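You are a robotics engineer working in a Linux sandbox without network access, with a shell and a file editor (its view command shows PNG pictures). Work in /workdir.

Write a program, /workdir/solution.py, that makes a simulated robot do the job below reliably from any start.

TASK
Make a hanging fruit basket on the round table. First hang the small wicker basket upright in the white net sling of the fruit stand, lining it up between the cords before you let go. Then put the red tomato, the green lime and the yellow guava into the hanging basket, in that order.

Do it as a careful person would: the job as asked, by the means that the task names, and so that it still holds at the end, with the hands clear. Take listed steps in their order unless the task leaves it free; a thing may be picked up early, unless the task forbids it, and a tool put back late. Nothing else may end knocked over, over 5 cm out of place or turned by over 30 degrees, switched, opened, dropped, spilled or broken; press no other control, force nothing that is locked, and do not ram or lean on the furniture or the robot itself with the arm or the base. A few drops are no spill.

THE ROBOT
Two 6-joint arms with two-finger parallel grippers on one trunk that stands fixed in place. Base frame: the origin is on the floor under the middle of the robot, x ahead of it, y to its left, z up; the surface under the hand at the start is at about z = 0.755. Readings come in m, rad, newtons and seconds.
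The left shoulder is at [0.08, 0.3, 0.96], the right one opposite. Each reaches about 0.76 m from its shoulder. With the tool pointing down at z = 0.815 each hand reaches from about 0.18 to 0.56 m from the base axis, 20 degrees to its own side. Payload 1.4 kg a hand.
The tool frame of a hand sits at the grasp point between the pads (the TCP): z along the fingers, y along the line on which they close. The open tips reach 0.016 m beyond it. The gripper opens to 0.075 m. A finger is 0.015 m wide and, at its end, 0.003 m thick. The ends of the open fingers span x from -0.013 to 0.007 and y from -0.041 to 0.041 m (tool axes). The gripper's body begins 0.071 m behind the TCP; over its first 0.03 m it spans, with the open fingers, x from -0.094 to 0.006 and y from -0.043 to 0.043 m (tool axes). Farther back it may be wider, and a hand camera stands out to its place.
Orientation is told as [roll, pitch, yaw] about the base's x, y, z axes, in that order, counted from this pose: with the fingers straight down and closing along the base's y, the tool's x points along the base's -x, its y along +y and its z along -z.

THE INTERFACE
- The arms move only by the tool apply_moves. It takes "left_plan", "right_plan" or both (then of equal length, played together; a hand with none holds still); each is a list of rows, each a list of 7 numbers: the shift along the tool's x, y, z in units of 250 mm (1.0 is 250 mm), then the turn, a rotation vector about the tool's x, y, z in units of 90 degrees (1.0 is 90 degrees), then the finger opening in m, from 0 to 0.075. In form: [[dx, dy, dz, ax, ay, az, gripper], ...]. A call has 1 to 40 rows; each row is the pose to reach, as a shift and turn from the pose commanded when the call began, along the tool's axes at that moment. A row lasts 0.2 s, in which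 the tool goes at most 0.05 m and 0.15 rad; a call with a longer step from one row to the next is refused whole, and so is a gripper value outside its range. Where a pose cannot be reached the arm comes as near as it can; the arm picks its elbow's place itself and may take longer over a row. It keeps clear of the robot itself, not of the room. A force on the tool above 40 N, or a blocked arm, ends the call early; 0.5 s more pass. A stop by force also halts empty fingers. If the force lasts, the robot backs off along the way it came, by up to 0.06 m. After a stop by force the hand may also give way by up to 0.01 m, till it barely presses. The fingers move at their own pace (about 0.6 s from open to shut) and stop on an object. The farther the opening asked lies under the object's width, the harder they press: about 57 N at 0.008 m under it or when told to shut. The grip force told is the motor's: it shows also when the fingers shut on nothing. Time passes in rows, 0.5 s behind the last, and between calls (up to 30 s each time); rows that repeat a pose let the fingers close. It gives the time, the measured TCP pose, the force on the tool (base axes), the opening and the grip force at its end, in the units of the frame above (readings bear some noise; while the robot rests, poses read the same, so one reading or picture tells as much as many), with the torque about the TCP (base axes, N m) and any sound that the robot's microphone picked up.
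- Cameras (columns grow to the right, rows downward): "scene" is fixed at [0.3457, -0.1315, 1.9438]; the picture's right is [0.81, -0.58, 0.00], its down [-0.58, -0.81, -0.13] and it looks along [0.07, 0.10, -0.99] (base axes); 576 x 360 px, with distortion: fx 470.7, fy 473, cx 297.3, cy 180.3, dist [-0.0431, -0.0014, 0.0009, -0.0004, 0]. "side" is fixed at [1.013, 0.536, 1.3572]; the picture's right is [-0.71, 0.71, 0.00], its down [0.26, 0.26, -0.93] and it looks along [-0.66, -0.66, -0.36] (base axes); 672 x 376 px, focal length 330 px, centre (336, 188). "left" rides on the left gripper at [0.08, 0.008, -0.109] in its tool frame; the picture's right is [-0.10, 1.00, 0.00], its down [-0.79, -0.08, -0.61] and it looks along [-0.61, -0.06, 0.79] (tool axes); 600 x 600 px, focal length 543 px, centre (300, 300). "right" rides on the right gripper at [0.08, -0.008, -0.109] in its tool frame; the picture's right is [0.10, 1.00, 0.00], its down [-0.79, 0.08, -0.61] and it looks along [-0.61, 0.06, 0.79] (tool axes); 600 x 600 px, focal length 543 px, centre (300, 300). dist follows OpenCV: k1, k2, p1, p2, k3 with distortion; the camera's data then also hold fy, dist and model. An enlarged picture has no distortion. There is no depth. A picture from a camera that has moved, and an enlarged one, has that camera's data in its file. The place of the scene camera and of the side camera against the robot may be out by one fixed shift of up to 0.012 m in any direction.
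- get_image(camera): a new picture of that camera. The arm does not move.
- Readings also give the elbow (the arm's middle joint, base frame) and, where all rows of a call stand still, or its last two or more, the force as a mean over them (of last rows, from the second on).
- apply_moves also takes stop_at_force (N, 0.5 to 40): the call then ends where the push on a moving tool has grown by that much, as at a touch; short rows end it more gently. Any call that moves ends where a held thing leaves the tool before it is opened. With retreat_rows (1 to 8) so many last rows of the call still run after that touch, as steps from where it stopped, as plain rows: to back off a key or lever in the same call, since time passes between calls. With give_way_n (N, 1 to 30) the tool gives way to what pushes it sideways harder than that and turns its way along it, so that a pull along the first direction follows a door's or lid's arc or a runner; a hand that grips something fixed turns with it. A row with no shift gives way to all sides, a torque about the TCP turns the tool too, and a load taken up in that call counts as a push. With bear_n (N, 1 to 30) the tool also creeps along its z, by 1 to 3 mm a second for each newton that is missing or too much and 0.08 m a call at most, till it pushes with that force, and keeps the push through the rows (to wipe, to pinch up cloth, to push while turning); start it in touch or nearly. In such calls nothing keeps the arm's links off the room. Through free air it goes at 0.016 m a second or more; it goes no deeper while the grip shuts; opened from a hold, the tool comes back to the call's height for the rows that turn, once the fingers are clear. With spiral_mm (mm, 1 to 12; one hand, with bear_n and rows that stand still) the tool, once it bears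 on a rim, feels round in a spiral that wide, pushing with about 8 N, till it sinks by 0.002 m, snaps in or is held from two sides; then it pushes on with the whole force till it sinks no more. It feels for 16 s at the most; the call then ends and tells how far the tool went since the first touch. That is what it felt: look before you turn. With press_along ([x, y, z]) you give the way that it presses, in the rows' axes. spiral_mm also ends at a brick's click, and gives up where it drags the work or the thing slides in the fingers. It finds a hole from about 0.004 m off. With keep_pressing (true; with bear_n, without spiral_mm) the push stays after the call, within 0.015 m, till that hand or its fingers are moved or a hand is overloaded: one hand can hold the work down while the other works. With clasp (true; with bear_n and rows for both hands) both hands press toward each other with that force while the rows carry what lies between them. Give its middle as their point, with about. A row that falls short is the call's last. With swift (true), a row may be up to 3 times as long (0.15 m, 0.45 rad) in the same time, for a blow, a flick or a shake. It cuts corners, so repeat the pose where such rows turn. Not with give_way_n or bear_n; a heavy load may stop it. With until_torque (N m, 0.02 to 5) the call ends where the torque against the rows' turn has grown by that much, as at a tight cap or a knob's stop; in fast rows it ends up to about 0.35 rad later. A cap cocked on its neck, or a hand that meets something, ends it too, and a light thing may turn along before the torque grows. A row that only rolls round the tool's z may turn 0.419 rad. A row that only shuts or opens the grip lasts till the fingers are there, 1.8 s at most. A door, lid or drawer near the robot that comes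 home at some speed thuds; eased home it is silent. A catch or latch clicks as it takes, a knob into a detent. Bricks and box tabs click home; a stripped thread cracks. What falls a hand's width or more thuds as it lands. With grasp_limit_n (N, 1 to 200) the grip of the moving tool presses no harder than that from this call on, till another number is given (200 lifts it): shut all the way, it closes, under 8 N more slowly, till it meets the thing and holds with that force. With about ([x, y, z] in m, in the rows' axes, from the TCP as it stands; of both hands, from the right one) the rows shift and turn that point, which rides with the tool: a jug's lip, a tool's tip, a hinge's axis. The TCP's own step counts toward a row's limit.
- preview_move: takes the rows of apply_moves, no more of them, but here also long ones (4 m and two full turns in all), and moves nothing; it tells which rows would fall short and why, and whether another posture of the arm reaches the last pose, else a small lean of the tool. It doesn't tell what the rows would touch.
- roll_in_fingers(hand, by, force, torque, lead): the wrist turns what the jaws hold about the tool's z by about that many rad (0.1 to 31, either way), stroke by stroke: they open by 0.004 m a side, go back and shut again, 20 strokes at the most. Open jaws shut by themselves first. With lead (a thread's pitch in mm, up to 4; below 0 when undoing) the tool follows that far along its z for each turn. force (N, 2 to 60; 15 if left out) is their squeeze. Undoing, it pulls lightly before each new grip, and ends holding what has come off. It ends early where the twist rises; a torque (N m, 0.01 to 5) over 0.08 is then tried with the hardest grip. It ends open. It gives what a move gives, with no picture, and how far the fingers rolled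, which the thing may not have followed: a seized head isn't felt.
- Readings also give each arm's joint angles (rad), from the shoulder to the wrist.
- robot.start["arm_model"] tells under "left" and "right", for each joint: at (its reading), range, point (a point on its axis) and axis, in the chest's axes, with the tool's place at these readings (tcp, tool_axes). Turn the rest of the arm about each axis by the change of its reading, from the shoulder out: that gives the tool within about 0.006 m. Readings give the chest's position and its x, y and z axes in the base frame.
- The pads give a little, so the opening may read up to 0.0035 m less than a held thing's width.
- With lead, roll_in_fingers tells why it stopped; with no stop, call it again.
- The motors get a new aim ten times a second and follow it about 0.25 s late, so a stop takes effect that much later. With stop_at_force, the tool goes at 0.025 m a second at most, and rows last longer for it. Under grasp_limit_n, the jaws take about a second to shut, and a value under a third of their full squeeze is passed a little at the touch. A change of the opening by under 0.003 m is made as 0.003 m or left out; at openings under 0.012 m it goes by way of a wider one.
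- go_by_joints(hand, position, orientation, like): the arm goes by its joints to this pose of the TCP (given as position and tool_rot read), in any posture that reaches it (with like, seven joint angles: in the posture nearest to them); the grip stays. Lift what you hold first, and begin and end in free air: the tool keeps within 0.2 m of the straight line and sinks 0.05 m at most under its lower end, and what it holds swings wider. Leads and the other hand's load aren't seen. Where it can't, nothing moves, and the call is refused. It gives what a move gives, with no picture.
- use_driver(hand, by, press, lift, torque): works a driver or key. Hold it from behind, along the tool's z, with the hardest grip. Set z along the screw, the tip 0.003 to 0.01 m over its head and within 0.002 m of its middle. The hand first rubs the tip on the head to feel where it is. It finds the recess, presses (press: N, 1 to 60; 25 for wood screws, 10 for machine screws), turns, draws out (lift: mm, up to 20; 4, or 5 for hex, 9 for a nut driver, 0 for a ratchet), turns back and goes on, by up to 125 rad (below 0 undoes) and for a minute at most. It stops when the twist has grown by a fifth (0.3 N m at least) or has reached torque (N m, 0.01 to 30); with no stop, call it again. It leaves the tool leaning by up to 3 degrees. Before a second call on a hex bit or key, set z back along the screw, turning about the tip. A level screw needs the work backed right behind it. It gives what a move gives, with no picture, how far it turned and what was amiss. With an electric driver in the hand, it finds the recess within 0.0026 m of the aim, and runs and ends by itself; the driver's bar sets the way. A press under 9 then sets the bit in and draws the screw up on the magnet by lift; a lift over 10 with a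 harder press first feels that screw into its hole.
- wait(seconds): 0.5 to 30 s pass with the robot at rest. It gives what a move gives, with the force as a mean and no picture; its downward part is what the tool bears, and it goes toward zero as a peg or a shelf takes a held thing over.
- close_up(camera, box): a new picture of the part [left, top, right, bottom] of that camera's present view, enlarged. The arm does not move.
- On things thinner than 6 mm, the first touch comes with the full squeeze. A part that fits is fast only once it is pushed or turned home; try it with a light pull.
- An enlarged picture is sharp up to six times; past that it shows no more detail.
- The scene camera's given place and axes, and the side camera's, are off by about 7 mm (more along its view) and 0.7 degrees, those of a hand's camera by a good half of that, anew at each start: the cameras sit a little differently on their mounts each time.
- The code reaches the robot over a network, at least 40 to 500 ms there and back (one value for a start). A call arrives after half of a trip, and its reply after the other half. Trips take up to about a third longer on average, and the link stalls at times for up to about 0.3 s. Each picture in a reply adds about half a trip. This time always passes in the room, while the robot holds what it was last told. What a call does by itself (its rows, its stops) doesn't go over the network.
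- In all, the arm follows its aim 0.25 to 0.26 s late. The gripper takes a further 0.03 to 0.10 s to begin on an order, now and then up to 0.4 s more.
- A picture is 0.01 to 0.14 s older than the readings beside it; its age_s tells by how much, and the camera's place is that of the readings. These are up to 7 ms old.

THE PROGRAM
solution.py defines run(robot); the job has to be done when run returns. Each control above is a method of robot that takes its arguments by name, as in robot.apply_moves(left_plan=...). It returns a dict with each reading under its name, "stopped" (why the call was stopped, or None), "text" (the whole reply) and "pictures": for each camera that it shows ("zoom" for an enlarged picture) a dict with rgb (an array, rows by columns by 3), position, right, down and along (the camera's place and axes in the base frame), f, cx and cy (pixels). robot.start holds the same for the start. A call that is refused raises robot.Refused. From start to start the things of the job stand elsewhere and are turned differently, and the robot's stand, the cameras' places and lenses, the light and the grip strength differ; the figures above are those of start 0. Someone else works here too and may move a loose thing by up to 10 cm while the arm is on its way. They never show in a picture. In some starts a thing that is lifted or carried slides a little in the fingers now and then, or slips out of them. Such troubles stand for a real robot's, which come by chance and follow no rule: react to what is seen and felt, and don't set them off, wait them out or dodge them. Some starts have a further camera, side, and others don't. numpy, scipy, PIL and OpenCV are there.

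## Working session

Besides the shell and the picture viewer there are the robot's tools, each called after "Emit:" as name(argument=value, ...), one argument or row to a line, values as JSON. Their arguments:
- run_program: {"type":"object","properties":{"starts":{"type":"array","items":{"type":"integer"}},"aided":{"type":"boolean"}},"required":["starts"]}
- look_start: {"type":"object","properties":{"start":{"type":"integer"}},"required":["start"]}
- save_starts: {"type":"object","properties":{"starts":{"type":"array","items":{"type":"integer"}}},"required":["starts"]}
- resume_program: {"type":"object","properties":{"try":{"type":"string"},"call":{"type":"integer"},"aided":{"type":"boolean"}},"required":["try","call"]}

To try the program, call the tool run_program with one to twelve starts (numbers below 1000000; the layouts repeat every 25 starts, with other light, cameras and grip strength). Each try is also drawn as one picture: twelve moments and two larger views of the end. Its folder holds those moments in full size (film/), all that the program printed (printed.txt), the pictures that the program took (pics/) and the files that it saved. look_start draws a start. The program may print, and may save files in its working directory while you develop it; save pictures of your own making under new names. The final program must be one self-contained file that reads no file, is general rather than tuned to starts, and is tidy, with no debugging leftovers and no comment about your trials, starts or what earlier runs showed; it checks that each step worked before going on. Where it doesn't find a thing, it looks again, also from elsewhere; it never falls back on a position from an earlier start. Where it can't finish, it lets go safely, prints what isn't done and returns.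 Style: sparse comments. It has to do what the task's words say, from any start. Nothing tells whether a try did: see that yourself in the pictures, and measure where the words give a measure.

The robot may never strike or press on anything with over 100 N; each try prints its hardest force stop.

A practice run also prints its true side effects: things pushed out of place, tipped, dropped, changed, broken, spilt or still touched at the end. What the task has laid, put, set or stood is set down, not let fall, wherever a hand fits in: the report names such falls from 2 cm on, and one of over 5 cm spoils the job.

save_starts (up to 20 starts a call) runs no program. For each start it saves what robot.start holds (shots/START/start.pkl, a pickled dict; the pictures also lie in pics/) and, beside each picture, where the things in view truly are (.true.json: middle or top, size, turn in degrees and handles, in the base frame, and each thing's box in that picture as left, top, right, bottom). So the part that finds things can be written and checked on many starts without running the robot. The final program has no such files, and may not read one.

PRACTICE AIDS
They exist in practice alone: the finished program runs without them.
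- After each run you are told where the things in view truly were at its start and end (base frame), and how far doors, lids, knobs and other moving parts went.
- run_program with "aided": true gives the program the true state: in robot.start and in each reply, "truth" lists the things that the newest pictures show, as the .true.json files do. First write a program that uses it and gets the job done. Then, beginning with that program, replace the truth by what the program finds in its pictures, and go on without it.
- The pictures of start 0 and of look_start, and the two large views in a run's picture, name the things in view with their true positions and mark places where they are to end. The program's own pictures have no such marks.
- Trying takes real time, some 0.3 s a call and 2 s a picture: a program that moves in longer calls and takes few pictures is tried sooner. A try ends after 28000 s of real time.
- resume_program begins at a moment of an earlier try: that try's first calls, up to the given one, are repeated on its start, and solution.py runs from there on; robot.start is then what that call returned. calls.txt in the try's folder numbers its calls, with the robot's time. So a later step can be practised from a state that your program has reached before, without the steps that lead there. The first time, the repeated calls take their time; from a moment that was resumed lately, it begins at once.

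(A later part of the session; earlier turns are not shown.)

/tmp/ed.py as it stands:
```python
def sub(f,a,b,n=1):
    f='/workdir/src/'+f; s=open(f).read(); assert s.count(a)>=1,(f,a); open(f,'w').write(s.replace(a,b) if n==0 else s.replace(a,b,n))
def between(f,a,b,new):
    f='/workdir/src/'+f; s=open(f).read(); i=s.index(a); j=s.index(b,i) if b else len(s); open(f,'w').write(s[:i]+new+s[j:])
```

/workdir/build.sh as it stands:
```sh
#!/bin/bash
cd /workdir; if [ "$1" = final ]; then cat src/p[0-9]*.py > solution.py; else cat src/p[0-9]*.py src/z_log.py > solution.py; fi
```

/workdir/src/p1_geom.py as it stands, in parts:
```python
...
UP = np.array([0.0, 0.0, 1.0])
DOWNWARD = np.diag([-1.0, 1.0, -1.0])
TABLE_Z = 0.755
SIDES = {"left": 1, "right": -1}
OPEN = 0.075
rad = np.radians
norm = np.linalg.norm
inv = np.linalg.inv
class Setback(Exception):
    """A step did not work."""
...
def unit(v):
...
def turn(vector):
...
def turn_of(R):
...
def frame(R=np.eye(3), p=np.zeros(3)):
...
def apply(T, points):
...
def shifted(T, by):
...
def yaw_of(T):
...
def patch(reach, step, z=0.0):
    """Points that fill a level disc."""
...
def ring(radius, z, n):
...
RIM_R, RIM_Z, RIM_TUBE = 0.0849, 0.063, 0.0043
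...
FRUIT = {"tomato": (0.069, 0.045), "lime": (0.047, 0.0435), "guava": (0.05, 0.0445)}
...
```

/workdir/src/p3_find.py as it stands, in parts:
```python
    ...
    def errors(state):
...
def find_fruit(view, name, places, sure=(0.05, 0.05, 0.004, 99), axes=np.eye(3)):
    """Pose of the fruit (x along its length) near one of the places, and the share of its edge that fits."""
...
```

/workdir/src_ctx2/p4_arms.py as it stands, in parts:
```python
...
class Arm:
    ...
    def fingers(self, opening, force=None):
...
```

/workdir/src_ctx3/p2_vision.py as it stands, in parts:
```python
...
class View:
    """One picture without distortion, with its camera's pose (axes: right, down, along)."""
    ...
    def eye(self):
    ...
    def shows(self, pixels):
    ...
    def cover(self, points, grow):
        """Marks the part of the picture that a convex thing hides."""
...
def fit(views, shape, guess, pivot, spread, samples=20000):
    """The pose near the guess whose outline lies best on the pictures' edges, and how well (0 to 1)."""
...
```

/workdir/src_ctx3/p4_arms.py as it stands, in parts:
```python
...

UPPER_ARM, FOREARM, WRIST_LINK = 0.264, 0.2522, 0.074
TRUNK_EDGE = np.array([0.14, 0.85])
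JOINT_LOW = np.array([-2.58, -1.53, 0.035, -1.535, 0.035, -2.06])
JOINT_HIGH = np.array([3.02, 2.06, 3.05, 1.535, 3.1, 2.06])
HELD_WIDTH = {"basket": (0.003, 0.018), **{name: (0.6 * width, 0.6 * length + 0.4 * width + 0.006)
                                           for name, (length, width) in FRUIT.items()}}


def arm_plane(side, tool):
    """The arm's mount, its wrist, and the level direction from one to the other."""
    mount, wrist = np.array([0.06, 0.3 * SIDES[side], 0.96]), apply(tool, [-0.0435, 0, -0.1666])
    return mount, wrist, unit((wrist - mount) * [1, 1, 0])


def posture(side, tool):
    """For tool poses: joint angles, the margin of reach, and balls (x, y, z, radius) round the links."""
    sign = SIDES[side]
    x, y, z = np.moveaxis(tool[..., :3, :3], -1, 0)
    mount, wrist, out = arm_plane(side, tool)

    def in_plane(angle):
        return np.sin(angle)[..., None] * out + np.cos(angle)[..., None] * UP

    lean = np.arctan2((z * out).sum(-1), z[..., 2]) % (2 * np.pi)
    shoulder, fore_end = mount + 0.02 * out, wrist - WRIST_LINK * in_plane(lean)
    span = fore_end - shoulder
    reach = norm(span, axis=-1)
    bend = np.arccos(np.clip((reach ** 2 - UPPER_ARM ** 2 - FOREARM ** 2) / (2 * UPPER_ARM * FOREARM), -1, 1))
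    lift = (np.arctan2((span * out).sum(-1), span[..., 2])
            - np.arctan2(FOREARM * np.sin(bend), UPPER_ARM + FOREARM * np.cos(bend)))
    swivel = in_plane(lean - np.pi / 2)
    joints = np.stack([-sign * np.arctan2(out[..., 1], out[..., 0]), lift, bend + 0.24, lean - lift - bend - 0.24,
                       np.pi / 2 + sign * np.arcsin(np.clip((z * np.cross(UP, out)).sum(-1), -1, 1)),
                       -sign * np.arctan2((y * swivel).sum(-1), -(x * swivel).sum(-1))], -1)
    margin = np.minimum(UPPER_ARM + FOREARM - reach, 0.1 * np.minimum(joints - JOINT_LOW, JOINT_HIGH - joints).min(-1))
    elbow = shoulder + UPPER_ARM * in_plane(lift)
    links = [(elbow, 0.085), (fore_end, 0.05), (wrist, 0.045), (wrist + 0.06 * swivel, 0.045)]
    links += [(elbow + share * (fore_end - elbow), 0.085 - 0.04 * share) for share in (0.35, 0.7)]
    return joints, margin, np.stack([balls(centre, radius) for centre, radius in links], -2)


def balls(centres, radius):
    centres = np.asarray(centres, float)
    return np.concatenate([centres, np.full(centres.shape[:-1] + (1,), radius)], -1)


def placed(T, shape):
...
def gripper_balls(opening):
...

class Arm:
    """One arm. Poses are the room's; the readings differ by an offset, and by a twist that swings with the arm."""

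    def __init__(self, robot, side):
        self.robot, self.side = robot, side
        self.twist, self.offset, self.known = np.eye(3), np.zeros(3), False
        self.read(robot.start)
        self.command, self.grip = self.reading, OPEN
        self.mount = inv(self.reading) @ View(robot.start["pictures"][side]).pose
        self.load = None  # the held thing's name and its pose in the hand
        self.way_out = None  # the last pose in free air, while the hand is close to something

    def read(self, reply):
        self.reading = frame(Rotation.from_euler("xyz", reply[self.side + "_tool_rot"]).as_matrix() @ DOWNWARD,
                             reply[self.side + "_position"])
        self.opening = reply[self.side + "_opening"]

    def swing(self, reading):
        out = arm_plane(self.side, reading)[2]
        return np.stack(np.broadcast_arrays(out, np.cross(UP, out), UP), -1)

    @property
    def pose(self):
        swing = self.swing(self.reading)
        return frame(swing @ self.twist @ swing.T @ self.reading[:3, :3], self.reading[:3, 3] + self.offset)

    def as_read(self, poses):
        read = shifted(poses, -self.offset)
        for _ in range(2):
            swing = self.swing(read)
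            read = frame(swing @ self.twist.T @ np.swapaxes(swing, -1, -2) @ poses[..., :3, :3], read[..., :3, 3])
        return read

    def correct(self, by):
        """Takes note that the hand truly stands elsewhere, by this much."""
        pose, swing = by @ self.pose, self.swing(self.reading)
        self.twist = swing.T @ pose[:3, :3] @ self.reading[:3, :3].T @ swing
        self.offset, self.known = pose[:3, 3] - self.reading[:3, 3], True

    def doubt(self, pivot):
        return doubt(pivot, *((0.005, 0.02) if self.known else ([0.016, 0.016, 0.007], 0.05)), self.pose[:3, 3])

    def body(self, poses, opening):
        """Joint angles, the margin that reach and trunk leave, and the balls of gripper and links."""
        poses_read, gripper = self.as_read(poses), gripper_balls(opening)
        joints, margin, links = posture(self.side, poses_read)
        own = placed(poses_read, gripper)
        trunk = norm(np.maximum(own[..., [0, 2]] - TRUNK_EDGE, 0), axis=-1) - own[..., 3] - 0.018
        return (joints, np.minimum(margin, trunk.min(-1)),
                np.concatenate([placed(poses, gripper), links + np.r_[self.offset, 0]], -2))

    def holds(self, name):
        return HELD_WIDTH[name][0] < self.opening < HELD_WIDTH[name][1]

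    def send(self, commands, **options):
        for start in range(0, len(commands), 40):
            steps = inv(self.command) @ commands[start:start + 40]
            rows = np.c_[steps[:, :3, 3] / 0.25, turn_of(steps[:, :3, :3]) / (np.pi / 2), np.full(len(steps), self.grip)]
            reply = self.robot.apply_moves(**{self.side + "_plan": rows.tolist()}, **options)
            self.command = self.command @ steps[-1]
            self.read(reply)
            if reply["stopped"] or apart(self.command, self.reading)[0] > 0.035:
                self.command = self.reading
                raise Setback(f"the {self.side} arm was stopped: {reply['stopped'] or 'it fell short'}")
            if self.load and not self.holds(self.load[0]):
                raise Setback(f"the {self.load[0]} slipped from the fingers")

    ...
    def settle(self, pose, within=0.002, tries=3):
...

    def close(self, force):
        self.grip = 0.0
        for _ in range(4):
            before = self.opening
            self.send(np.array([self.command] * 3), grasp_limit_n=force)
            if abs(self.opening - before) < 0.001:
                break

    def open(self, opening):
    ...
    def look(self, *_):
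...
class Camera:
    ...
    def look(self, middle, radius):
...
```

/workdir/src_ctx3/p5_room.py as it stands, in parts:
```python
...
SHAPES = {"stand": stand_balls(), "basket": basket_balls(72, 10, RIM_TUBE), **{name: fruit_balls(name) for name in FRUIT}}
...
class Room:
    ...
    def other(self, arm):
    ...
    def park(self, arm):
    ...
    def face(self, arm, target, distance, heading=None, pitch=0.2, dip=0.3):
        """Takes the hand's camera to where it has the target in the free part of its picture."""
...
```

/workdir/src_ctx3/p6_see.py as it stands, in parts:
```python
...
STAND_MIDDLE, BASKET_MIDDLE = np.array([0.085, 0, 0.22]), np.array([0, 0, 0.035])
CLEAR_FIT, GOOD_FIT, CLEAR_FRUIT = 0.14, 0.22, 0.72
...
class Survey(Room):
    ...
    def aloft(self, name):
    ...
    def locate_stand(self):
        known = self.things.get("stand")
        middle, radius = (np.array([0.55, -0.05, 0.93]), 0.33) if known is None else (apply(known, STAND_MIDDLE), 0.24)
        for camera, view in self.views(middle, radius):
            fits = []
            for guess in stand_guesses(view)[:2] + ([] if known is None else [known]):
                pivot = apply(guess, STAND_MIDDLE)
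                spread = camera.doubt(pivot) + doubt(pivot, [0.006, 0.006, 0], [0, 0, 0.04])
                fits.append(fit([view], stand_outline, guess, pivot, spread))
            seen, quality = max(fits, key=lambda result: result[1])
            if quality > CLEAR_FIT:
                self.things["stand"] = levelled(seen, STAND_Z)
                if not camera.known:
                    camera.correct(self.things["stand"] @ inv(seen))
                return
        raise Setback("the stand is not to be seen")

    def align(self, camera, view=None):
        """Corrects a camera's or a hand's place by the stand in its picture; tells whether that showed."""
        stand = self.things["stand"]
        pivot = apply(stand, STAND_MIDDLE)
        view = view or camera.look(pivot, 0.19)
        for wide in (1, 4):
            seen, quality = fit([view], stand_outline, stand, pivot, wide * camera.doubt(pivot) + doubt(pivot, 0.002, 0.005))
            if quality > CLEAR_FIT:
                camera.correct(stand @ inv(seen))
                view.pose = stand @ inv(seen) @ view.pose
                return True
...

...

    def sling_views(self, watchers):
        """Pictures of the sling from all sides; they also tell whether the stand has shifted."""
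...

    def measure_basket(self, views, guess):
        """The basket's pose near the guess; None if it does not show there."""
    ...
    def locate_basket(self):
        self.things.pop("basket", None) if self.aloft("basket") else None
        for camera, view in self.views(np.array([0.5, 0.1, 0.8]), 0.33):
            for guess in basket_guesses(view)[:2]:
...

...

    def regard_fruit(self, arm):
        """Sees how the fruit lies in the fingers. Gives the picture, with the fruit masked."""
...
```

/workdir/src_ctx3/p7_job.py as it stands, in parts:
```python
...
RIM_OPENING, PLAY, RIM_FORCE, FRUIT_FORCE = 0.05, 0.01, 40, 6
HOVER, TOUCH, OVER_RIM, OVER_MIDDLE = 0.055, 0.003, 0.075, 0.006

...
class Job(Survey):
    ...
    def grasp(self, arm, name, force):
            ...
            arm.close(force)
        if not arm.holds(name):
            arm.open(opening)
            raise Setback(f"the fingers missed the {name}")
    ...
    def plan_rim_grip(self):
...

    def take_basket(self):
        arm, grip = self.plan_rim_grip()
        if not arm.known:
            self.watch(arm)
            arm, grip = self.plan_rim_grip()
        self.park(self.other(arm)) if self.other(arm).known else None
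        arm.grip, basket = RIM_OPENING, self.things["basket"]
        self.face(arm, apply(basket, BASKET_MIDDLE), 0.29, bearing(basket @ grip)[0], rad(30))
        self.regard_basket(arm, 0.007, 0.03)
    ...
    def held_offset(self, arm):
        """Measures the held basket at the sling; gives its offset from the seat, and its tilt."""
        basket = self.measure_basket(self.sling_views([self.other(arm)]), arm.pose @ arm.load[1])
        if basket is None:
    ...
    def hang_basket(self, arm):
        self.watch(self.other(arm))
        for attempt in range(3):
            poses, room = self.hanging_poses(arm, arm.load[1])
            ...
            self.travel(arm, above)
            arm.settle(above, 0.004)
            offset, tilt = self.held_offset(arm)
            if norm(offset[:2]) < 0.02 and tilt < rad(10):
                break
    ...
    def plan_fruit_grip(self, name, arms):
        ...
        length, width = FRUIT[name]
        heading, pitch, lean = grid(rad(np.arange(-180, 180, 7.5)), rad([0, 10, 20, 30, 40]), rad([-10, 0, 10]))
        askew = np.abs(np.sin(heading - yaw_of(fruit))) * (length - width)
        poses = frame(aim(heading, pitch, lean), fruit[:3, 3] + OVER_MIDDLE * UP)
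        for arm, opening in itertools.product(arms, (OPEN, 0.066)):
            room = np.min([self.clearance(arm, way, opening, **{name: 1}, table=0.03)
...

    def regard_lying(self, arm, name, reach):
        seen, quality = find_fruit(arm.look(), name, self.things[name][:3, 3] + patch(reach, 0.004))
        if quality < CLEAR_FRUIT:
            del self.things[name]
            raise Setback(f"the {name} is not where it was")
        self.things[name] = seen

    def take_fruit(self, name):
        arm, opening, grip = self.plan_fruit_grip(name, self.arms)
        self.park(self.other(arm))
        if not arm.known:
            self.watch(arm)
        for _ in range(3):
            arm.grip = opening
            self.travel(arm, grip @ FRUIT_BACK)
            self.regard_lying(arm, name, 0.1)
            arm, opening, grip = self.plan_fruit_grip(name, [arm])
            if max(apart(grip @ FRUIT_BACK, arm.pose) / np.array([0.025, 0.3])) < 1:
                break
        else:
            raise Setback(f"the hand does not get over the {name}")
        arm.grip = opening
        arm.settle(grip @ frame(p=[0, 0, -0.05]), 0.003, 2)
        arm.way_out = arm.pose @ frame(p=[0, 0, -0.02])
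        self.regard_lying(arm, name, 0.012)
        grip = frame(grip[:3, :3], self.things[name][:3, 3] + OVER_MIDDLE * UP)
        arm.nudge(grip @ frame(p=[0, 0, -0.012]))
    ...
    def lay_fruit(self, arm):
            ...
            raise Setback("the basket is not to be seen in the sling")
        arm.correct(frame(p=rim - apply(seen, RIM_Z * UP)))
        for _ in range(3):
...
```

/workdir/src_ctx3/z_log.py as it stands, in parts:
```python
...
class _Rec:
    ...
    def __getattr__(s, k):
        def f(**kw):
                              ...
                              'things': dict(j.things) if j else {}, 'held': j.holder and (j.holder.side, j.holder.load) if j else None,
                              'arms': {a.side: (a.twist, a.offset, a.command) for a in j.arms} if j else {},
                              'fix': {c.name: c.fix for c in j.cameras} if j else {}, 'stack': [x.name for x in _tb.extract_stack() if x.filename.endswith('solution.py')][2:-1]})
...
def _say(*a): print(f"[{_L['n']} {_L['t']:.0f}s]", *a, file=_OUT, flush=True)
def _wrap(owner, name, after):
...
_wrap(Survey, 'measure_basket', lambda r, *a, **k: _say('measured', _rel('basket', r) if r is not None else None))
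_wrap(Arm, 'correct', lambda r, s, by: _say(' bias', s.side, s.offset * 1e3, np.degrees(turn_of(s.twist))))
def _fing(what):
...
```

```bash
cd /workdir && python - <<'E'
exec(open('/tmp/ed.py').read())
f='p4_arms.py'
between(f,'UPPER_ARM, FOREARM','def balls(','''UPPER_ARM, FOREARM, WRIST_LINK = 0.264, 0.2522, 0.074
LONGEST_REACH = UPPER_ARM + FOREARM - 0.01
TRUNK_EDGE = np.array([0.14, 0.85])
JOINT_LOW = np.array([-2.58, -1.53, 0.035, -1.535, 0.035, -2.06])
JOINT_HIGH = np.array([3.02, 2.06, 3.05, 1.535, 3.1, 2.06])
# Errors of the six joint readings and of the arm's place in the room: at first, and anew between two looks.
FIRST_DOUBT = np.diag(np.r_[rad([1.1, 1.3, 0.9, 2.2, 1.6, 1.6]), 0.014, 0.014, 0.005] ** 2)
FRESH_DOUBT = np.diag(np.r_[rad([0.3, 0.2, 0.2, 0.4, 0.4, 0.4]), 0.0015, 0.0015, 0.0015] ** 2)
HELD_WIDTH = {"basket": (0.003, 0.018), **{name: (0.6 * width, 0.6 * length + 0.4 * width + 0.006)
                                           for name, (length, width) in FRUIT.items()}}


def posture(side, tool):
    """For tool poses: the joints' angles, axes and places, and the margin of reach."""
    sign = SIDES[side]
    x, y, z = np.moveaxis(tool[..., :3, :3], -1, 0)
    mount, wrist = np.array([0.06, 0.3 * sign, 0.96]), apply(tool, [-0.0435, 0, -0.1666])
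    out = unit((wrist - mount) * [1, 1, 0])
    across = np.cross(UP, out)

    def in_plane(angle):
        return np.sin(angle)[..., None] * out + np.cos(angle)[..., None] * UP

    lean = np.arctan2((z * out).sum(-1), z[..., 2]) % (2 * np.pi)
    shoulder, fore_end = mount + 0.02 * out, wrist - WRIST_LINK * in_plane(lean)
    span = fore_end - shoulder
    reach = norm(span, axis=-1)
    bend = np.arccos(np.clip((reach ** 2 - UPPER_ARM ** 2 - FOREARM ** 2) / (2 * UPPER_ARM * FOREARM), -1, 1))
    lift = (np.arctan2((span * out).sum(-1), span[..., 2])
            - np.arctan2(FOREARM * np.sin(bend), UPPER_ARM + FOREARM * np.cos(bend)))
    swivel = in_plane(lean - np.pi / 2)
    angles = np.stack([-sign * np.arctan2(out[..., 1], out[..., 0]), lift, bend + 0.24, lean - lift - bend - 0.24,
                       np.pi / 2 + sign * np.arcsin(np.clip((z * across).sum(-1), -1, 1)),
                       -sign * np.arctan2((y * swivel).sum(-1), -(x * swivel).sum(-1))], -1)
    axes = np.stack(np.broadcast_arrays(UP, across, across, across, swivel, z), -2)
    places = np.stack(np.broadcast_arrays(mount, shoulder, shoulder + UPPER_ARM * in_plane(lift), fore_end, wrist, wrist), -2)
    free = np.minimum(angles - JOINT_LOW, JOINT_HIGH - angles).min(-1)
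    return angles, axes, places, np.minimum(LONGEST_REACH - reach, 0.1 * free)


def link_balls(axes, places):
    elbow, fore_end, wrist = (places[..., k, :] for k in (2, 3, 4))
    links = [(elbow, 0.085), (fore_end, 0.05), (wrist, 0.045), (wrist + 0.06 * axes[..., 4, :], 0.045)]
    links += [(elbow + share * (fore_end - elbow), 0.085 - 0.04 * share) for share in (0.35, 0.7)]
    return np.stack([balls(centre, radius) for centre, radius in links], -2)


''')
between(f,'class Arm:','    def holds(','''class Arm:
    """One arm. Poses are the room's; a Kalman filter tracks the errors that set the readings apart from them."""

    def __init__(self, robot, side):
        self.robot, self.side = robot, side
        self.errors, self.spread, self.known = np.zeros(9), FIRST_DOUBT, False
        self.read(robot.start)
        self.command, self.grip = self.reading, OPEN
        self.mount = inv(self.reading) @ View(robot.start["pictures"][side]).pose
        self.load = None  # the held thing's name and its pose in the hand
        self.way_out = None  # the last pose in free air, while the hand is close to something

    def read(self, reply):
        axes = Rotation.from_euler("xyz", reply[self.side + "_tool_rot"]).as_matrix() @ DOWNWARD
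        self.reading, self.opening = frame(axes, reply[self.side + "_position"]), reply[self.side + "_opening"]

    def levers(self, readings, point):
        """How each of the errors shifts and turns the hand at that point."""
        _, axes, places, _ = posture(self.side, readings)
        rows = np.concatenate([np.cross(axes, point[..., None, :] - places), axes], -1)
        rows = np.concatenate([rows, np.broadcast_to(np.eye(3, 6), rows.shape[:-2] + (3, 6))], -2)
        return np.swapaxes(rows, -1, -2)

    def amended(self, poses, readings, sign):
        twist = sign * self.levers(readings, readings[..., :3, 3]) @ self.errors
        return frame(turn(twist[..., 3:]) @ poses[..., :3, :3], poses[..., :3, 3] + twist[..., :3])

    @property
    def pose(self):
        return self.amended(self.reading, self.reading, 1)

    def as_read(self, poses):
        return self.amended(poses, self.amended(poses, poses, -1), -1)

    def doubt(self, pivot):
        levers = self.levers(self.reading, pivot)
        return levers @ (self.spread + 2 * FRESH_DOUBT) @ levers.T

    def correct(self, by, pivot, shift=3e-4, twist=1e-3):
        """Takes note that the hand stands elsewhere by this much, give or take shift and twist at the pivot."""
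        target, before, spread = by @ self.pose, self.errors, self.spread + FRESH_DOUBT
        levers = self.levers(self.reading, pivot)
        gain = spread @ levers.T @ inv(levers @ spread @ levers.T + doubt(pivot, shift, twist))
        for _ in range(3):
            left = target @ inv(self.pose)
            miss = np.r_[apply(left, pivot) - pivot, turn_of(left[:3, :3])]
            self.errors = before + gain @ (miss + levers @ (self.errors - before))
        self.spread, self.known = spread - gain @ levers @ spread, True

    def body(self, poses, opening):
        """Joint angles, the margin that reach and trunk leave, and the balls of gripper and links."""
        readings, gripper = self.as_read(poses), gripper_balls(opening)
        angles, axes, places, margin = posture(self.side, readings)
        own = placed(readings, gripper)
        trunk = norm(np.maximum(own[..., [0, 2]] - TRUNK_EDGE, 0), axis=-1) - own[..., 3] - 0.018
        links = link_balls(axes, places + (poses - readings)[..., None, :3, 3])
        return angles, np.minimum(margin, trunk.min(-1)), np.concatenate([placed(poses, gripper), links], -2)

''')
sub(f,'''    def close(self, force):''','''    def rest(self):
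        self.read(self.robot.wait(seconds=1.0))

    def close(self, force):''')
sub(f,'''    def correct(self, by):
        self.fix, self.known''','''    def correct(self, by, _pivot):
        self.fix, self.known''')

f='p6_see.py'
sub(f,'camera.correct(self.things["stand"] @ inv(seen))','camera.correct(self.things["stand"] @ inv(seen), pivot)')
between(f,'    def align(','    def sling_views','''    def align(self, camera):
        """Corrects a camera's or a hand's place by the stand in its picture; tells whether that showed."""
        stand = self.things["stand"]
        pivot = apply(stand, STAND_MIDDLE)
        view = camera.look(pivot, 0.19)
        for wide in (1, 4):
            spread = wide * camera.doubt(pivot) + doubt(pivot, 0.002, 0.005)
            seen, quality = fit([view], stand_outline, stand, pivot, spread)
            if quality > CLEAR_FIT:
                camera.correct(stand @ inv(seen), pivot)
                return True
        return False

    def face_sling(self, arm, distance=0.4):
        across = yaw_of(self.things["stand"]) % np.pi - np.pi / 2
        self.face(arm, apply(self.seat, [-0.01, 0, 0.025]), distance, across if arm.side == "right" else None)

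    def watch(self, arm):
        """Points the hand's camera at the sling and corrects the hand's place by what it shows."""
        for distance in (0.4, 0.36, 0.46):
            self.face_sling(arm, distance)
            if self.align(arm):
                return
            self.locate_stand()
        raise Setback(f"the {arm.side} hand does not see the stand")

''')
sub(f,'''        self.things.pop("basket", None) if self.aloft("basket") else None
''','')
between(f,'    def regard_fruit(',None,'''    def regard_lying(self, arm, name, reach):
        """Finds the fruit under the hand, and corrects the hand's place by it."""
        expected = [*self.things[name][:2, 3], TABLE_Z + FRUIT[name][1] / 2]
        seen, quality = find_fruit(arm.look(), name, expected + patch(reach, 0.004), (0.05, 0.05, 0.01, 99))
        if quality < CLEAR_FRUIT:
            del self.things[name]
            raise Setback(f"the {name} is not where it was")
        in_hand, miss = inv(arm.pose) @ seen, expected - seen[:3, 3]
        moved = norm(miss[:2]) > 0.028
        arm.correct(frame(p=miss), seen[:3, 3], [1, 1, 0.003] if moved else [0.004, 0.004, 0.003], 9)
        self.things[name] = arm.pose @ in_hand

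    def regard_held(self, arm):
        """Sees whether the fruit has slid in the fingers. Gives the picture, with the fruit masked."""
        name, in_hand = arm.load
        view, expected = arm.look(), arm.pose @ in_hand
        down = view.pose[:3, 1]
        places = expected[:3, 3] + np.outer(np.arange(-0.021, 0.022, 0.003), down)
        seen, quality = find_fruit(view, name, places, (0.003, 0.003, 0.003, 0.15), expected[:3, :3])
        slid = (seen - expected)[:3, 3] @ down
        if quality > 0.6 and abs(slid) > 0.008:
            arm.load = name, inv(arm.pose) @ shifted(expected, (slid - 0.003 * np.sign(slid)) * down)
        fruit = placed(arm.pose @ arm.load[1], SHAPES[name])
        view.cover(np.vstack([ball[:3] + ring(ball[3], 0, 16) @ view.pose[:3, :3].T for ball in fruit]), 8)
        return view
''')

f='p7_job.py'
sub(f,'HOVER, TOUCH, OVER_RIM, OVER_MIDDLE = 0.055, 0.003, 0.075, 0.006','''HOVER, TOUCH, OVER_RIM = 0.055, 0.003, 0.075
FRUIT_GRIP = frame(p=[0.002, 0, -0.004])''')
sub(f,'''        if not arm.holds(name):
            arm.open(opening)''','''        if not arm.holds(name) or name in FRUIT and arm.opening < FRUIT[name][1] - 0.0055:
            arm.open(opening)''')
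between(f,'    def take_basket','        arm.grip, basket =','''    def take_basket(self):
        for arm in self.arms:
            if not arm.known:
                self.watch(arm)
        arm, grip = self.plan_rim_grip()
        if arm.side == "right":
            self.park(self.other(arm))
''')
sub(f,'''        basket = self.measure_basket(self.sling_views([self.other(arm)]), arm.pose''','''        arm.rest()
        basket = self.measure_basket(self.sling_views([self.other(arm)]), arm.pose''')
sub(f,'''        self.watch(self.other(arm))
        for attempt in range(3):''','''        self.sling_views([])
        self.face_sling(self.other(arm))
        for attempt in range(3):''')
sub(f,'''            arm.settle(above, 0.004)
''','''            arm.settle(above, 0.004)
            self.align(self.other(arm))
''')
sub(f,'''fruit[:3, 3] + OVER_MIDDLE * UP)
        for arm''','''fruit[:3, 3]) @ FRUIT_GRIP
        for arm''')
sub(f,'rad([0, 10, 20, 30, 40])','rad([0, 10, 20, 30, 37, 44])')
between(f,'    def regard_lying','    def take_fruit','')
sub(f,'''grip = frame(grip[:3, :3], self.things[name][:3, 3] + OVER_MIDDLE * UP)''','''grip = frame(grip[:3, :3], self.things[name][:3, 3]) @ FRUIT_GRIP''')
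sub(f,'regard_fruit','regard_held',0)
sub(f,'arm.correct(frame(p=rim - apply(seen, RIM_Z * UP)))','arm.correct(frame(p=rim - apply(seen, RIM_Z * UP)), rim, 5e-4, 9)')
f='z_log.py'
sub(f,"(a.twist, a.offset, a.command)","(a.errors, a.spread, a.command)")
sub(f,"_wrap(Arm, 'correct', lambda r, s, by: _say(' bias', s.side, s.offset * 1e3, np.degrees(turn_of(s.twist))))","_wrap(Arm, 'correct', lambda r, s, by, pivot, *a: _say(' bias', s.side, 'by', (apply(by, pivot) - pivot) * 1e3, np.degrees(s.errors[:6]), s.errors[6:] * 1e3))")
E
sed -i 's/regard_fruit/regard_held/g' fruitset.py; cat /tmp/t5.py
```

```text
exec(open('dev.py').read())
class R:
    start=pickle.load(open('shots/0/start.pkl','rb'))
for s in (0,4,18,22,11):
  R.start=pickle.load(open(f'shots/{s}/start.pkl','rb'))
  for side in (1,0):
    j=Job(R); j.things['stand']=true_stand(s); j.things['basket']=j.seat; arm=j.arms[side]
    for a in j.arms: a.reading=frame(aim(0.0, rad(35)), [0.36, 0.37 * SIDES[a.side], 1.02])
    for n in FRUIT:
        arm.opening=FRUIT[n][1]; arm.load=n,inv(frame(aim(0.,rad(20)),[0,0,.006])); t=time.time()
        try: r=j.plan_laying(arm,0)
        except Setback as e: print(e); continue
        f=r@arm.load[1]; d=apply(inv(j.seat),f[:3,3])
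        print(s,arm.side,n,(d*1e3).round(),'head %.0f pitch %.0f lean %.0f' % (*np.degrees(bearing(r)), np.degrees(np.arcsin(r[2, 1]))), {k: round(float(v[0]) * 1e3) for k, v in j.gaps(arm, r[None], arm.opening + PLAY)[2].items() if v[0] < .03},'%.1fs'%(time.time()-t))
        j.things[n]=upright(apply(j.seat,[*d[:2],.026]),yaw_of(f))
```

```bash
cd /workdir && ./build.sh && python -c "import ast;ast.parse(open('solution.py').read())" && wc -l src/*.py
```

```text
   65 src/base0.py
   20 src/base1.py
   20 src/e1.py
   36 src/e2.py
   50 src/e3.py
   10 src/e4.py
   13 src/e5.py
   10 src/e6.py
   27 src/e7.py
  188 src/p1_geom.py
  183 src/p2_vision.py
  150 src/p3_find.py
  213 src/p4_arms.py
  121 src/p5_room.py
  169 src/p6_see.py
  359 src/p7_job.py
   73 src/z_log.py
 1707 total
```

```bash
cd /workdir && cat src/p1_geom.py src/p2_vision.py
```

```text
"""Hangs the wicker basket in the stand's sling, then puts the tomato, lime and guava into it."""
import contextlib
import itertools

import cv2
import numpy as np
from scipy.optimize import least_squares
from scipy.spatial import cKDTree
from scipy.spatial.transform import Rotation

UP = np.array([0.0, 0.0, 1.0])
DOWNWARD = np.diag([-1.0, 1.0, -1.0])
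TABLE_Z = 0.755
SIDES = {"left": 1, "right": -1}
OPEN = 0.075
rad = np.radians
norm = np.linalg.norm
inv = np.linalg.inv


class Setback(Exception):
    """A step did not work."""


# ---------------------------------------------------------------- poses (4 x 4, or stacks of them)

def unit(v):
    return v / np.maximum(norm(v, axis=-1, keepdims=True), 1e-12)


def turn(vector):
    return Rotation.from_rotvec(vector).as_matrix()


def turn_of(R):
    return Rotation.from_matrix(R).as_rotvec()


def frame(R=np.eye(3), p=np.zeros(3)):
    R, p = np.asarray(R, float), np.asarray(p, float)
    T = np.zeros(np.broadcast_shapes(R.shape[:-2], p.shape[:-1]) + (4, 4))
    T[..., :3, :3], T[..., :3, 3], T[..., 3, 3] = R, p, 1
    return T


def apply(T, points):
    points = np.asarray(points, float)
    if points.ndim == 1:
        return T[..., :3, :3] @ points + T[..., :3, 3]
    return points @ np.swapaxes(T[..., :3, :3], -1, -2) + T[..., None, :3, 3]


def shifted(T, by):
    return frame(T[..., :3, :3], T[..., :3, 3] + by)


def nudged(T, twist, pivot):
    """T turned about the pivot and shifted; twist is (shift, rotation vector)."""
    R = turn(twist[3:])
    return frame(R, pivot - R @ pivot + twist[:3]) @ T


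def upright(p, yaw):
    return frame(turn(np.multiply.outer(yaw, UP)), p)


def yaw_of(T):
    return np.arctan2(T[1, 0], T[0, 0])


def tilt_of(T):
    return np.arccos(np.clip(T[2, 2], -1, 1))


def apart(A, B):
    """Distance and angle between two poses."""
    return norm((A - B)[:3, 3]), norm(turn_of(A[:3, :3] @ B[:3, :3].T))


def aim(heading, pitch, lean=0.0):
    """Tool axes: from straight down, pitched forward toward the heading and leaning sideways."""
    angles = np.stack(np.broadcast_arrays(heading, lean, -np.asarray(pitch)), -1)
    return Rotation.from_euler("ZXY", angles).as_matrix() @ DOWNWARD


def line(A, B, step, step_turn):
    """Poses from A (left out) to B in equal steps."""
    d, w = B[:3, 3] - A[:3, 3], turn_of(B[:3, :3] @ A[:3, :3].T)
    n = int(np.ceil(max(norm(d) / step, norm(w) / step_turn, 1)))
    k = np.arange(1, n + 1)[:, None] / n
    return frame(turn(k * w) @ A[:3, :3], A[:3, 3] + k * d)


def grid(*axes):
    return [a.ravel() for a in np.meshgrid(*axes, indexing="ij")]


def patch(reach, step, z=0.0):
    """Points that fill a level disc."""
    x, y = grid(*[np.arange(-reach, reach + step / 2, step)] * 2)
    return np.c_[x, y, np.full(len(x), z)][np.hypot(x, y) < reach + step / 8]


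# ---------------------------------------------------------------- shapes of the things

def ring(radius, z, n):
    t = np.arange(n) * 2 * np.pi / n
    return np.c_[radius * np.cos(t), radius * np.sin(t), np.full(n, z)]


def round_way(points):
    return unit(np.cross(UP, points))


def sling_cord(half_width, sag):
    t = np.linspace(0, 1, 7)
    belly = 4 * t * (1 - t)
    return np.c_[-0.0358 + 0.2347 * t, half_width * belly, 0.3506 - 0.1095 * t - sag * belly]


def stand_bars():
    """Points, directions and radii of the stand's cords and poles; x runs from post to tip."""
    net = np.array([sling_cord(w, s) for w, s in
                    ((-0.055, 0.0748), (-0.0278, 0.1195), (0, 0.1345), (0.0278, 0.1195), (0.055, 0.0748))])
    parts = [(net[0], 0.0049, 0.012), (net[4], 0.0049, 0.012)]
    parts += [(cord[1:-1], 0.0026, 0.02) for cord in net[1:4]]
    parts += [(half[:, k], 0.0026, 0.02) for half in (net[:2], net[3:]) for k in range(1, 6)]
    parts += [([[-0.0561, 0, 0.03], [-0.0446, 0, 0.143], [-0.0369, 0, 0.253], [-0.0341, 0, 0.36]], 0.008, 0.018),
              ([[-0.0379, 0, 0.0967], [0.0214, 0, 0.0794], [0.1307, 0, 0.1145], net[0, 6]], 0.007, 0.018)]
    rows = []
    for points, radius, step in parts:
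        for a, b in itertools.pairwise(np.array(points, float)):
            n = max(1, round(norm(b - a) / step))
            rows += [[*(a + (b - a) * (k + 0.5) / n), *unit(b - a), radius] for k in range(n)]
    rows = np.array(rows)
    return rows[:, :3], rows[:, 3:6], rows[:, 6]


STAND_BARS = stand_bars()
STAND_Z = TABLE_Z + 0.004
BASE_RADIUS, BASE_HEIGHT = 0.084, 0.0165
SEAT = np.array([0.112, 0.0, 0.2315])

RIM_R, RIM_Z, RIM_TUBE = 0.0849, 0.063, 0.0043
FOOT_R, FLOOR_R, FLOOR_Z = 0.064, 0.058, 0.004
WALL_LEAN = rad(19)

# Length and width.
FRUIT = {"tomato": (0.069, 0.045), "lime": (0.047, 0.0435), "guava": (0.05, 0.0445)}
# The egg that fits each fruit's outline: three diameters, and how it narrows toward one end.
EGGS = {"tomato": (0.0638, 0.0436, 0.043, 0.16), "lime": (0.0457, 0.0427, 0.0416, 0.08),
        "guava": (0.0474, 0.0416, 0.0455, 0.2)}


def stand_outline(eye):
    base = ring(BASE_RADIUS, BASE_HEIGHT, 28)
    return [np.concatenate(pair) for pair in zip(STAND_BARS, (base, round_way(base), np.zeros(28)))]


def basket_outline(eye):
    """The rim, and what shows of floor, foot and wall to an eye given in the basket's frame."""
    def through_opening(points):
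        at = points + (eye - points) * ((RIM_Z - points[:, 2]) / (eye[2] - points[:, 2]))[:, None]
        return np.hypot(at[:, 0], at[:, 1]) / RIM_R if eye[2] > RIM_Z else np.full(len(points), 9.0)

    def facing(points):
        outward = np.cos(WALL_LEAN) * unit(points * [1, 1, 0]) - np.sin(WALL_LEAN) * UP
        return (outward * unit(eye - points)).sum(1)

    rim, floor, foot = ring(RIM_R, RIM_Z, 56), ring(FLOOR_R, FLOOR_Z, 36), ring(FOOT_R, 0, 36)
    shown = [(rim, round_way(rim), (facing(rim) > 0) | (eye[2] > RIM_Z), RIM_TUBE),
             (floor, round_way(floor), through_opening(floor) < 0.9, 0.0),
             (foot, round_way(foot), (facing(foot) > 0.1) & (through_opening(foot) > 1.1), 0.0)]
    low, high = ring(FOOT_R, 0, 180), ring(RIM_R, RIM_Z, 180)
    front = facing(low) > 0
    for k in np.flatnonzero(front != np.roll(front, 1)):
        points = low[k] + np.outer(np.linspace(0.1, 0.8, 6), high[k] - low[k])
        shown.append((points, np.tile(unit(high[k] - low[k]), (6, 1)), through_opening(points) > 1.1, 0.0))
    return [np.concatenate(part) for part in
            zip(*[(p[keep], d[keep], np.full(keep.sum(), r)) for p, d, keep, r in shown])]


def finger(opening, sign, levels):
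    """Corners of slices through one finger, in the tool frame."""
    inner = opening / 2
    return np.array([[x, sign * y, 0.016 - 0.074 * t]
                     for t in levels for x in (0.005, -0.008 - 0.077 * t)
                     for y in (inner, inner + 0.003 + 0.027 * t)])


# ---------------------------------------------------------------- pictures

class View:
    """One picture without distortion, with its camera's pose (axes: right, down, along)."""

    def __init__(self, picture):
        rgb = np.ascontiguousarray(picture["rgb"])
        self.f, self.centre = picture["f"], np.array([picture["cx"], picture["cy"]]) - 0.5
        if picture.get("dist") is not None:
            lens = np.array([[self.f, 0, self.centre[0]], [0, picture.get("fy", self.f), self.centre[1]], [0, 0, 1]])
            ideal = lens.copy()
            ideal[1, 1] = self.f
            rgb = cv2.undistort(rgb, lens, np.array(picture["dist"], float), None, ideal)
        self.rgb = cv2.GaussianBlur(rgb.astype(np.float32), (0, 0), 0.7)
        self.hsv = cv2.cvtColor(self.rgb / 255, cv2.COLOR_RGB2HSV)
        axes = np.array([picture["right"], picture["down"], picture["along"]], float).T
        self.pose = frame(turn(turn_of(axes)), picture["position"])
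        self.free = np.ones(rgb.shape[:2], np.uint8)
        self.size = np.array(rgb.shape[1::-1])
        self._edges = {}

    @property
    def eye(self):
        return self.pose[:3, 3]

    def project(self, points):
        local = (np.asarray(points) - self.eye) @ self.pose[:3, :3]
        depth = np.maximum(local[..., 2], 0.01)
        return self.centre + self.f * local[..., :2] / depth[..., None], depth

    def ray(self, pixel):
        flat = (np.asarray(pixel, float) - self.centre) / self.f
        return unit(np.concatenate([flat, np.ones_like(flat[..., :1])], -1) @ self.pose[:3, :3].T)

    def on_level(self, pixel, z):
        ray = self.ray(pixel)
        return self.eye + ray * ((z - self.eye[2]) / np.minimum(ray[..., 2], -1e-3))[..., None]

    def sample(self, image, pixels):
        flat = np.clip(pixels, -9, 9999).astype(np.float32).reshape(len(pixels), -1, 2)
        values = cv2.remap(image, flat[..., 0], flat[..., 1], cv2.INTER_LINEAR)
        return values.reshape(pixels.shape[:-1] + image.shape[2:])

    def shows(self, pixels):
        return (self.sample(self.free, pixels) > 0) & (pixels > 3).all(-1) & (pixels < self.size - 4).all(-1)

    def cover(self, points, grow):
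        """Marks the part of the picture that a convex thing hides."""
        hull = cv2.convexHull(np.clip(self.project(points)[0], -4000, 4000).astype(np.int32))
        cv2.fillConvexPoly(self.free, hull, 0)
        cv2.polylines(self.free, [hull], True, 0, 2 * grow)
        self._edges = {}

    def cover_gripper(self, tool, opening):
        for sign in (1, -1):
            self.cover(apply(tool, finger(opening, sign, (0, 1))), 12)
        self.cover(apply(tool, list(itertools.product((-0.094, 0.006), (-0.07, 0.07), (-0.056, -0.09)))), 12)

    def edges(self, blur):
        """For eight directions, how clearly an edge faces that way."""
        if not self._edges:
            gx, gy = (cv2.Sobel(self.rgb, -1, *order, scale=1 / 8) for order in ((1, 0), (0, 1)))
            x, y = np.meshgrid(np.arange(-5, 6), np.arange(-5, 6))
            maps = []
            for c, s in zip(np.cos(np.arange(8) * np.pi / 8), np.sin(np.arange(8) * np.pi / 8)):
                streak = np.exp(-(x * c + y * s) ** 2 / 0.7 - (y * c - x * s) ** 2 / 18)
                maps.append(norm(cv2.filter2D(gx * c + gy * s, -1, streak / streak.sum()), axis=2))
            maps = np.array(maps, np.float32)
            top = maps.max(0) + 1e-3
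            maps = (maps / top) ** 6 * top / (top + 6)
            self._edges[0] = (maps - maps.mean(0)) * self.free
        if blur not in self._edges:
            maps = np.array([cv2.GaussianBlur(m, (0, 0), blur) for m in self._edges[0]])
            maps[:, [0, -1]] = maps[:, :, [0, -1]] = 0
            self._edges[blur] = maps
        return self._edges[blur]


# ---------------------------------------------------------------- fitting an outline to pictures

class Outline:
    """A thing's outline as one view should show it, and how it moves with the thing's twist."""

    def __init__(self, view, shape, pose, pivot):
        points, directions, radii = shape(apply(inv(pose), view.eye))
        points, directions = apply(pose, points), directions @ pose[:3, :3].T
        self.view = view
        self.pixels, depth = view.project(points)
        self.along = unit(view.project(points + 1e-4 * directions)[0] - self.pixels)
        self.across = self.along[:, ::-1] * [-1, 1]
        self.half = radii * view.f / depth
        moves = [np.broadcast_to(e, points.shape) for e in np.eye(3)] + [np.cross(e, points - pivot) for e in np.eye(3)]
        self.motion = np.stack([(view.project(points + 1e-5 * m)[0] - self.pixels) / 1e-5 for m in moves], -1)
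        self.slope = np.einsum("ni,nij->nj", self.across, self.motion)
        self.shown = view.shows(self.pixels)

    def support(self, twists, blur):
        maps = self.view.edges(blur)
        width, height = self.view.size
        facing = np.round(np.arctan2(self.across[:, 1], self.across[:, 0]) * 8 / np.pi).astype(np.int32) % 8
        total = np.zeros(len(twists))
        for start in range(0, len(twists), 4000):
            chunk = twists[start:start + 4000].astype(np.float32)
            x, y = (chunk @ self.motion[:, k].T.astype(np.float32) for k in (0, 1))
            for sign in (1, -1):
                at = (self.pixels + sign * self.half[:, None] * self.across + 0.5).astype(np.float32)
                column = np.clip(x + at[:, 0], 0, width - 1).astype(np.int32)
                row = np.clip(y + at[:, 1], 0, height - 1).astype(np.int32)
                total[start:start + 4000] += maps.take((facing * height + row) * width + column).sum(1) / 2
        return total

    def match(self, window):
        """Offset of the best edge, or pair of edges for a cord, from each point; and its strength."""
        span = int(window + min(self.half.max(), 40) + 3)
        offsets = np.arange(-2 * span, 2 * span + 1) / 2
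        strip = self.pixels[:, None] + self.across[:, None] * offsets[:, None]
        colours = np.mean([self.view.sample(self.view.rgb, strip + k * self.along[:, None])
                           for k in (-3, -1.5, 0, 1.5, 3)], 0)
        rise = norm(np.gradient(colours, axis=1), axis=2) * 2
        near = cv2.dilate(rise, np.ones((1, 7), np.uint8))
        edge = (rise / (near + 1e-3)) ** 4 * rise / (rise + 6) * self.view.shows(strip)
        edge = cv2.GaussianBlur(edge, (7, 1), 1.2) * 1.2
        middle = np.flatnonzero(np.abs(offsets) <= window)
        gap = np.round(2 * np.minimum(self.half, 40)).astype(int)[:, None]
        first, second = (np.take_along_axis(edge, middle + sign * gap, 1) for sign in (-1, 1))
        score = 0.7 * np.sqrt(first * second) + 0.15 * (first + second)
        weight = (score * np.exp(-(offsets[middle] / window) ** 2)) ** 6 + 1e-12
        weight *= np.abs(np.arange(len(middle)) - weight.argmax(1)[:, None]) <= 3
        weight /= weight.sum(1, keepdims=True)
        return weight @ offsets[middle], (weight * score).sum(1) * self.shown


def doubt(pivot, shift, twist, about=None):
    """Covariance of a twist about the pivot, for errors in place and in turn about another point."""
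    lever = np.zeros(3) if about is None else pivot - about
    mix = np.eye(6)
    mix[:3, 3:] = np.cross(np.eye(3), lever).T
    return mix @ np.diag(np.r_[np.ones(3) * shift, np.ones(3) * twist] ** 2) @ mix.T


def polish(views, shape, guess, pivot, spread, twist):
    stiff = inv(spread)
    for window in (7, 6, 5, 4, 3, 3, 3):
        pose = nudged(guess, twist, pivot)
        outlines = [Outline(view, shape, pose, pivot + twist[:3]) for view in views]
        offset, strength = map(np.concatenate, zip(*[o.match(window) for o in outlines]))
        slope = np.concatenate([o.slope for o in outlines])
        step = np.zeros(6)
        for _ in range(4):
            weight = 0.5 * strength ** 2 / (1 + ((offset - slope @ step) / (window / 3)) ** 2) ** 2
            step = np.linalg.solve(stiff + (slope.T * weight) @ slope, (slope.T * weight) @ offset - stiff @ twist)
        twist = twist + step
    hit = strength * np.exp(-((offset - slope @ step) / 1.5) ** 2)
    shown = sum(o.shown.sum() for o in outlines)
    return twist, hit.sum() - 0.15 * shown - 0.5 * twist @ stiff @ twist, hit.sum() / max(shown, 30)


def fit(views, shape, guess, pivot, spread, samples=20000):
    """The pose near the guess whose outline lies best on the pictures' edges, and how well (0 to 1)."""
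    random = np.random.default_rng(0)
    outlines = [Outline(view, shape, guess, pivot) for view in views]
    slope = np.concatenate([o.slope[o.shown] for o in outlines])
    if len(slope) < 20:
        return guess, 0.0
    stiff, pixel = inv(spread), slope.T @ slope / len(slope)
    twists = random.standard_normal((samples, 6)) @ np.linalg.cholesky(spread).T * 1.2
    for blur, keep in ((4, 200), (3, 150), (2, 100), (1.5, 0)):
        score = sum(o.support(twists, blur) for o in outlines)
        score -= 0.15 * np.einsum("ni,ij,nj->n", twists, stiff, twists)
        twists = twists[np.argsort(-score)]
        if keep:
            jitter = np.linalg.cholesky(inv(4 * stiff + pixel * 3 / blur ** 2))
            twists = np.repeat(twists[:keep], 25, 0) + random.standard_normal((25 * keep, 6)) @ jitter.T
    results = []
    for _ in range(4):
        if len(twists):
            results.append(polish(views, shape, guess, pivot, spread, twists[0]))
            away = twists - twists[0]
            twists = twists[np.einsum("ni,ij,nj->n", away, pixel, away) > 9]
    twist, _, quality = max(results, key=lambda result: result[1])
    return nudged(guess, twist, pivot), quality
```

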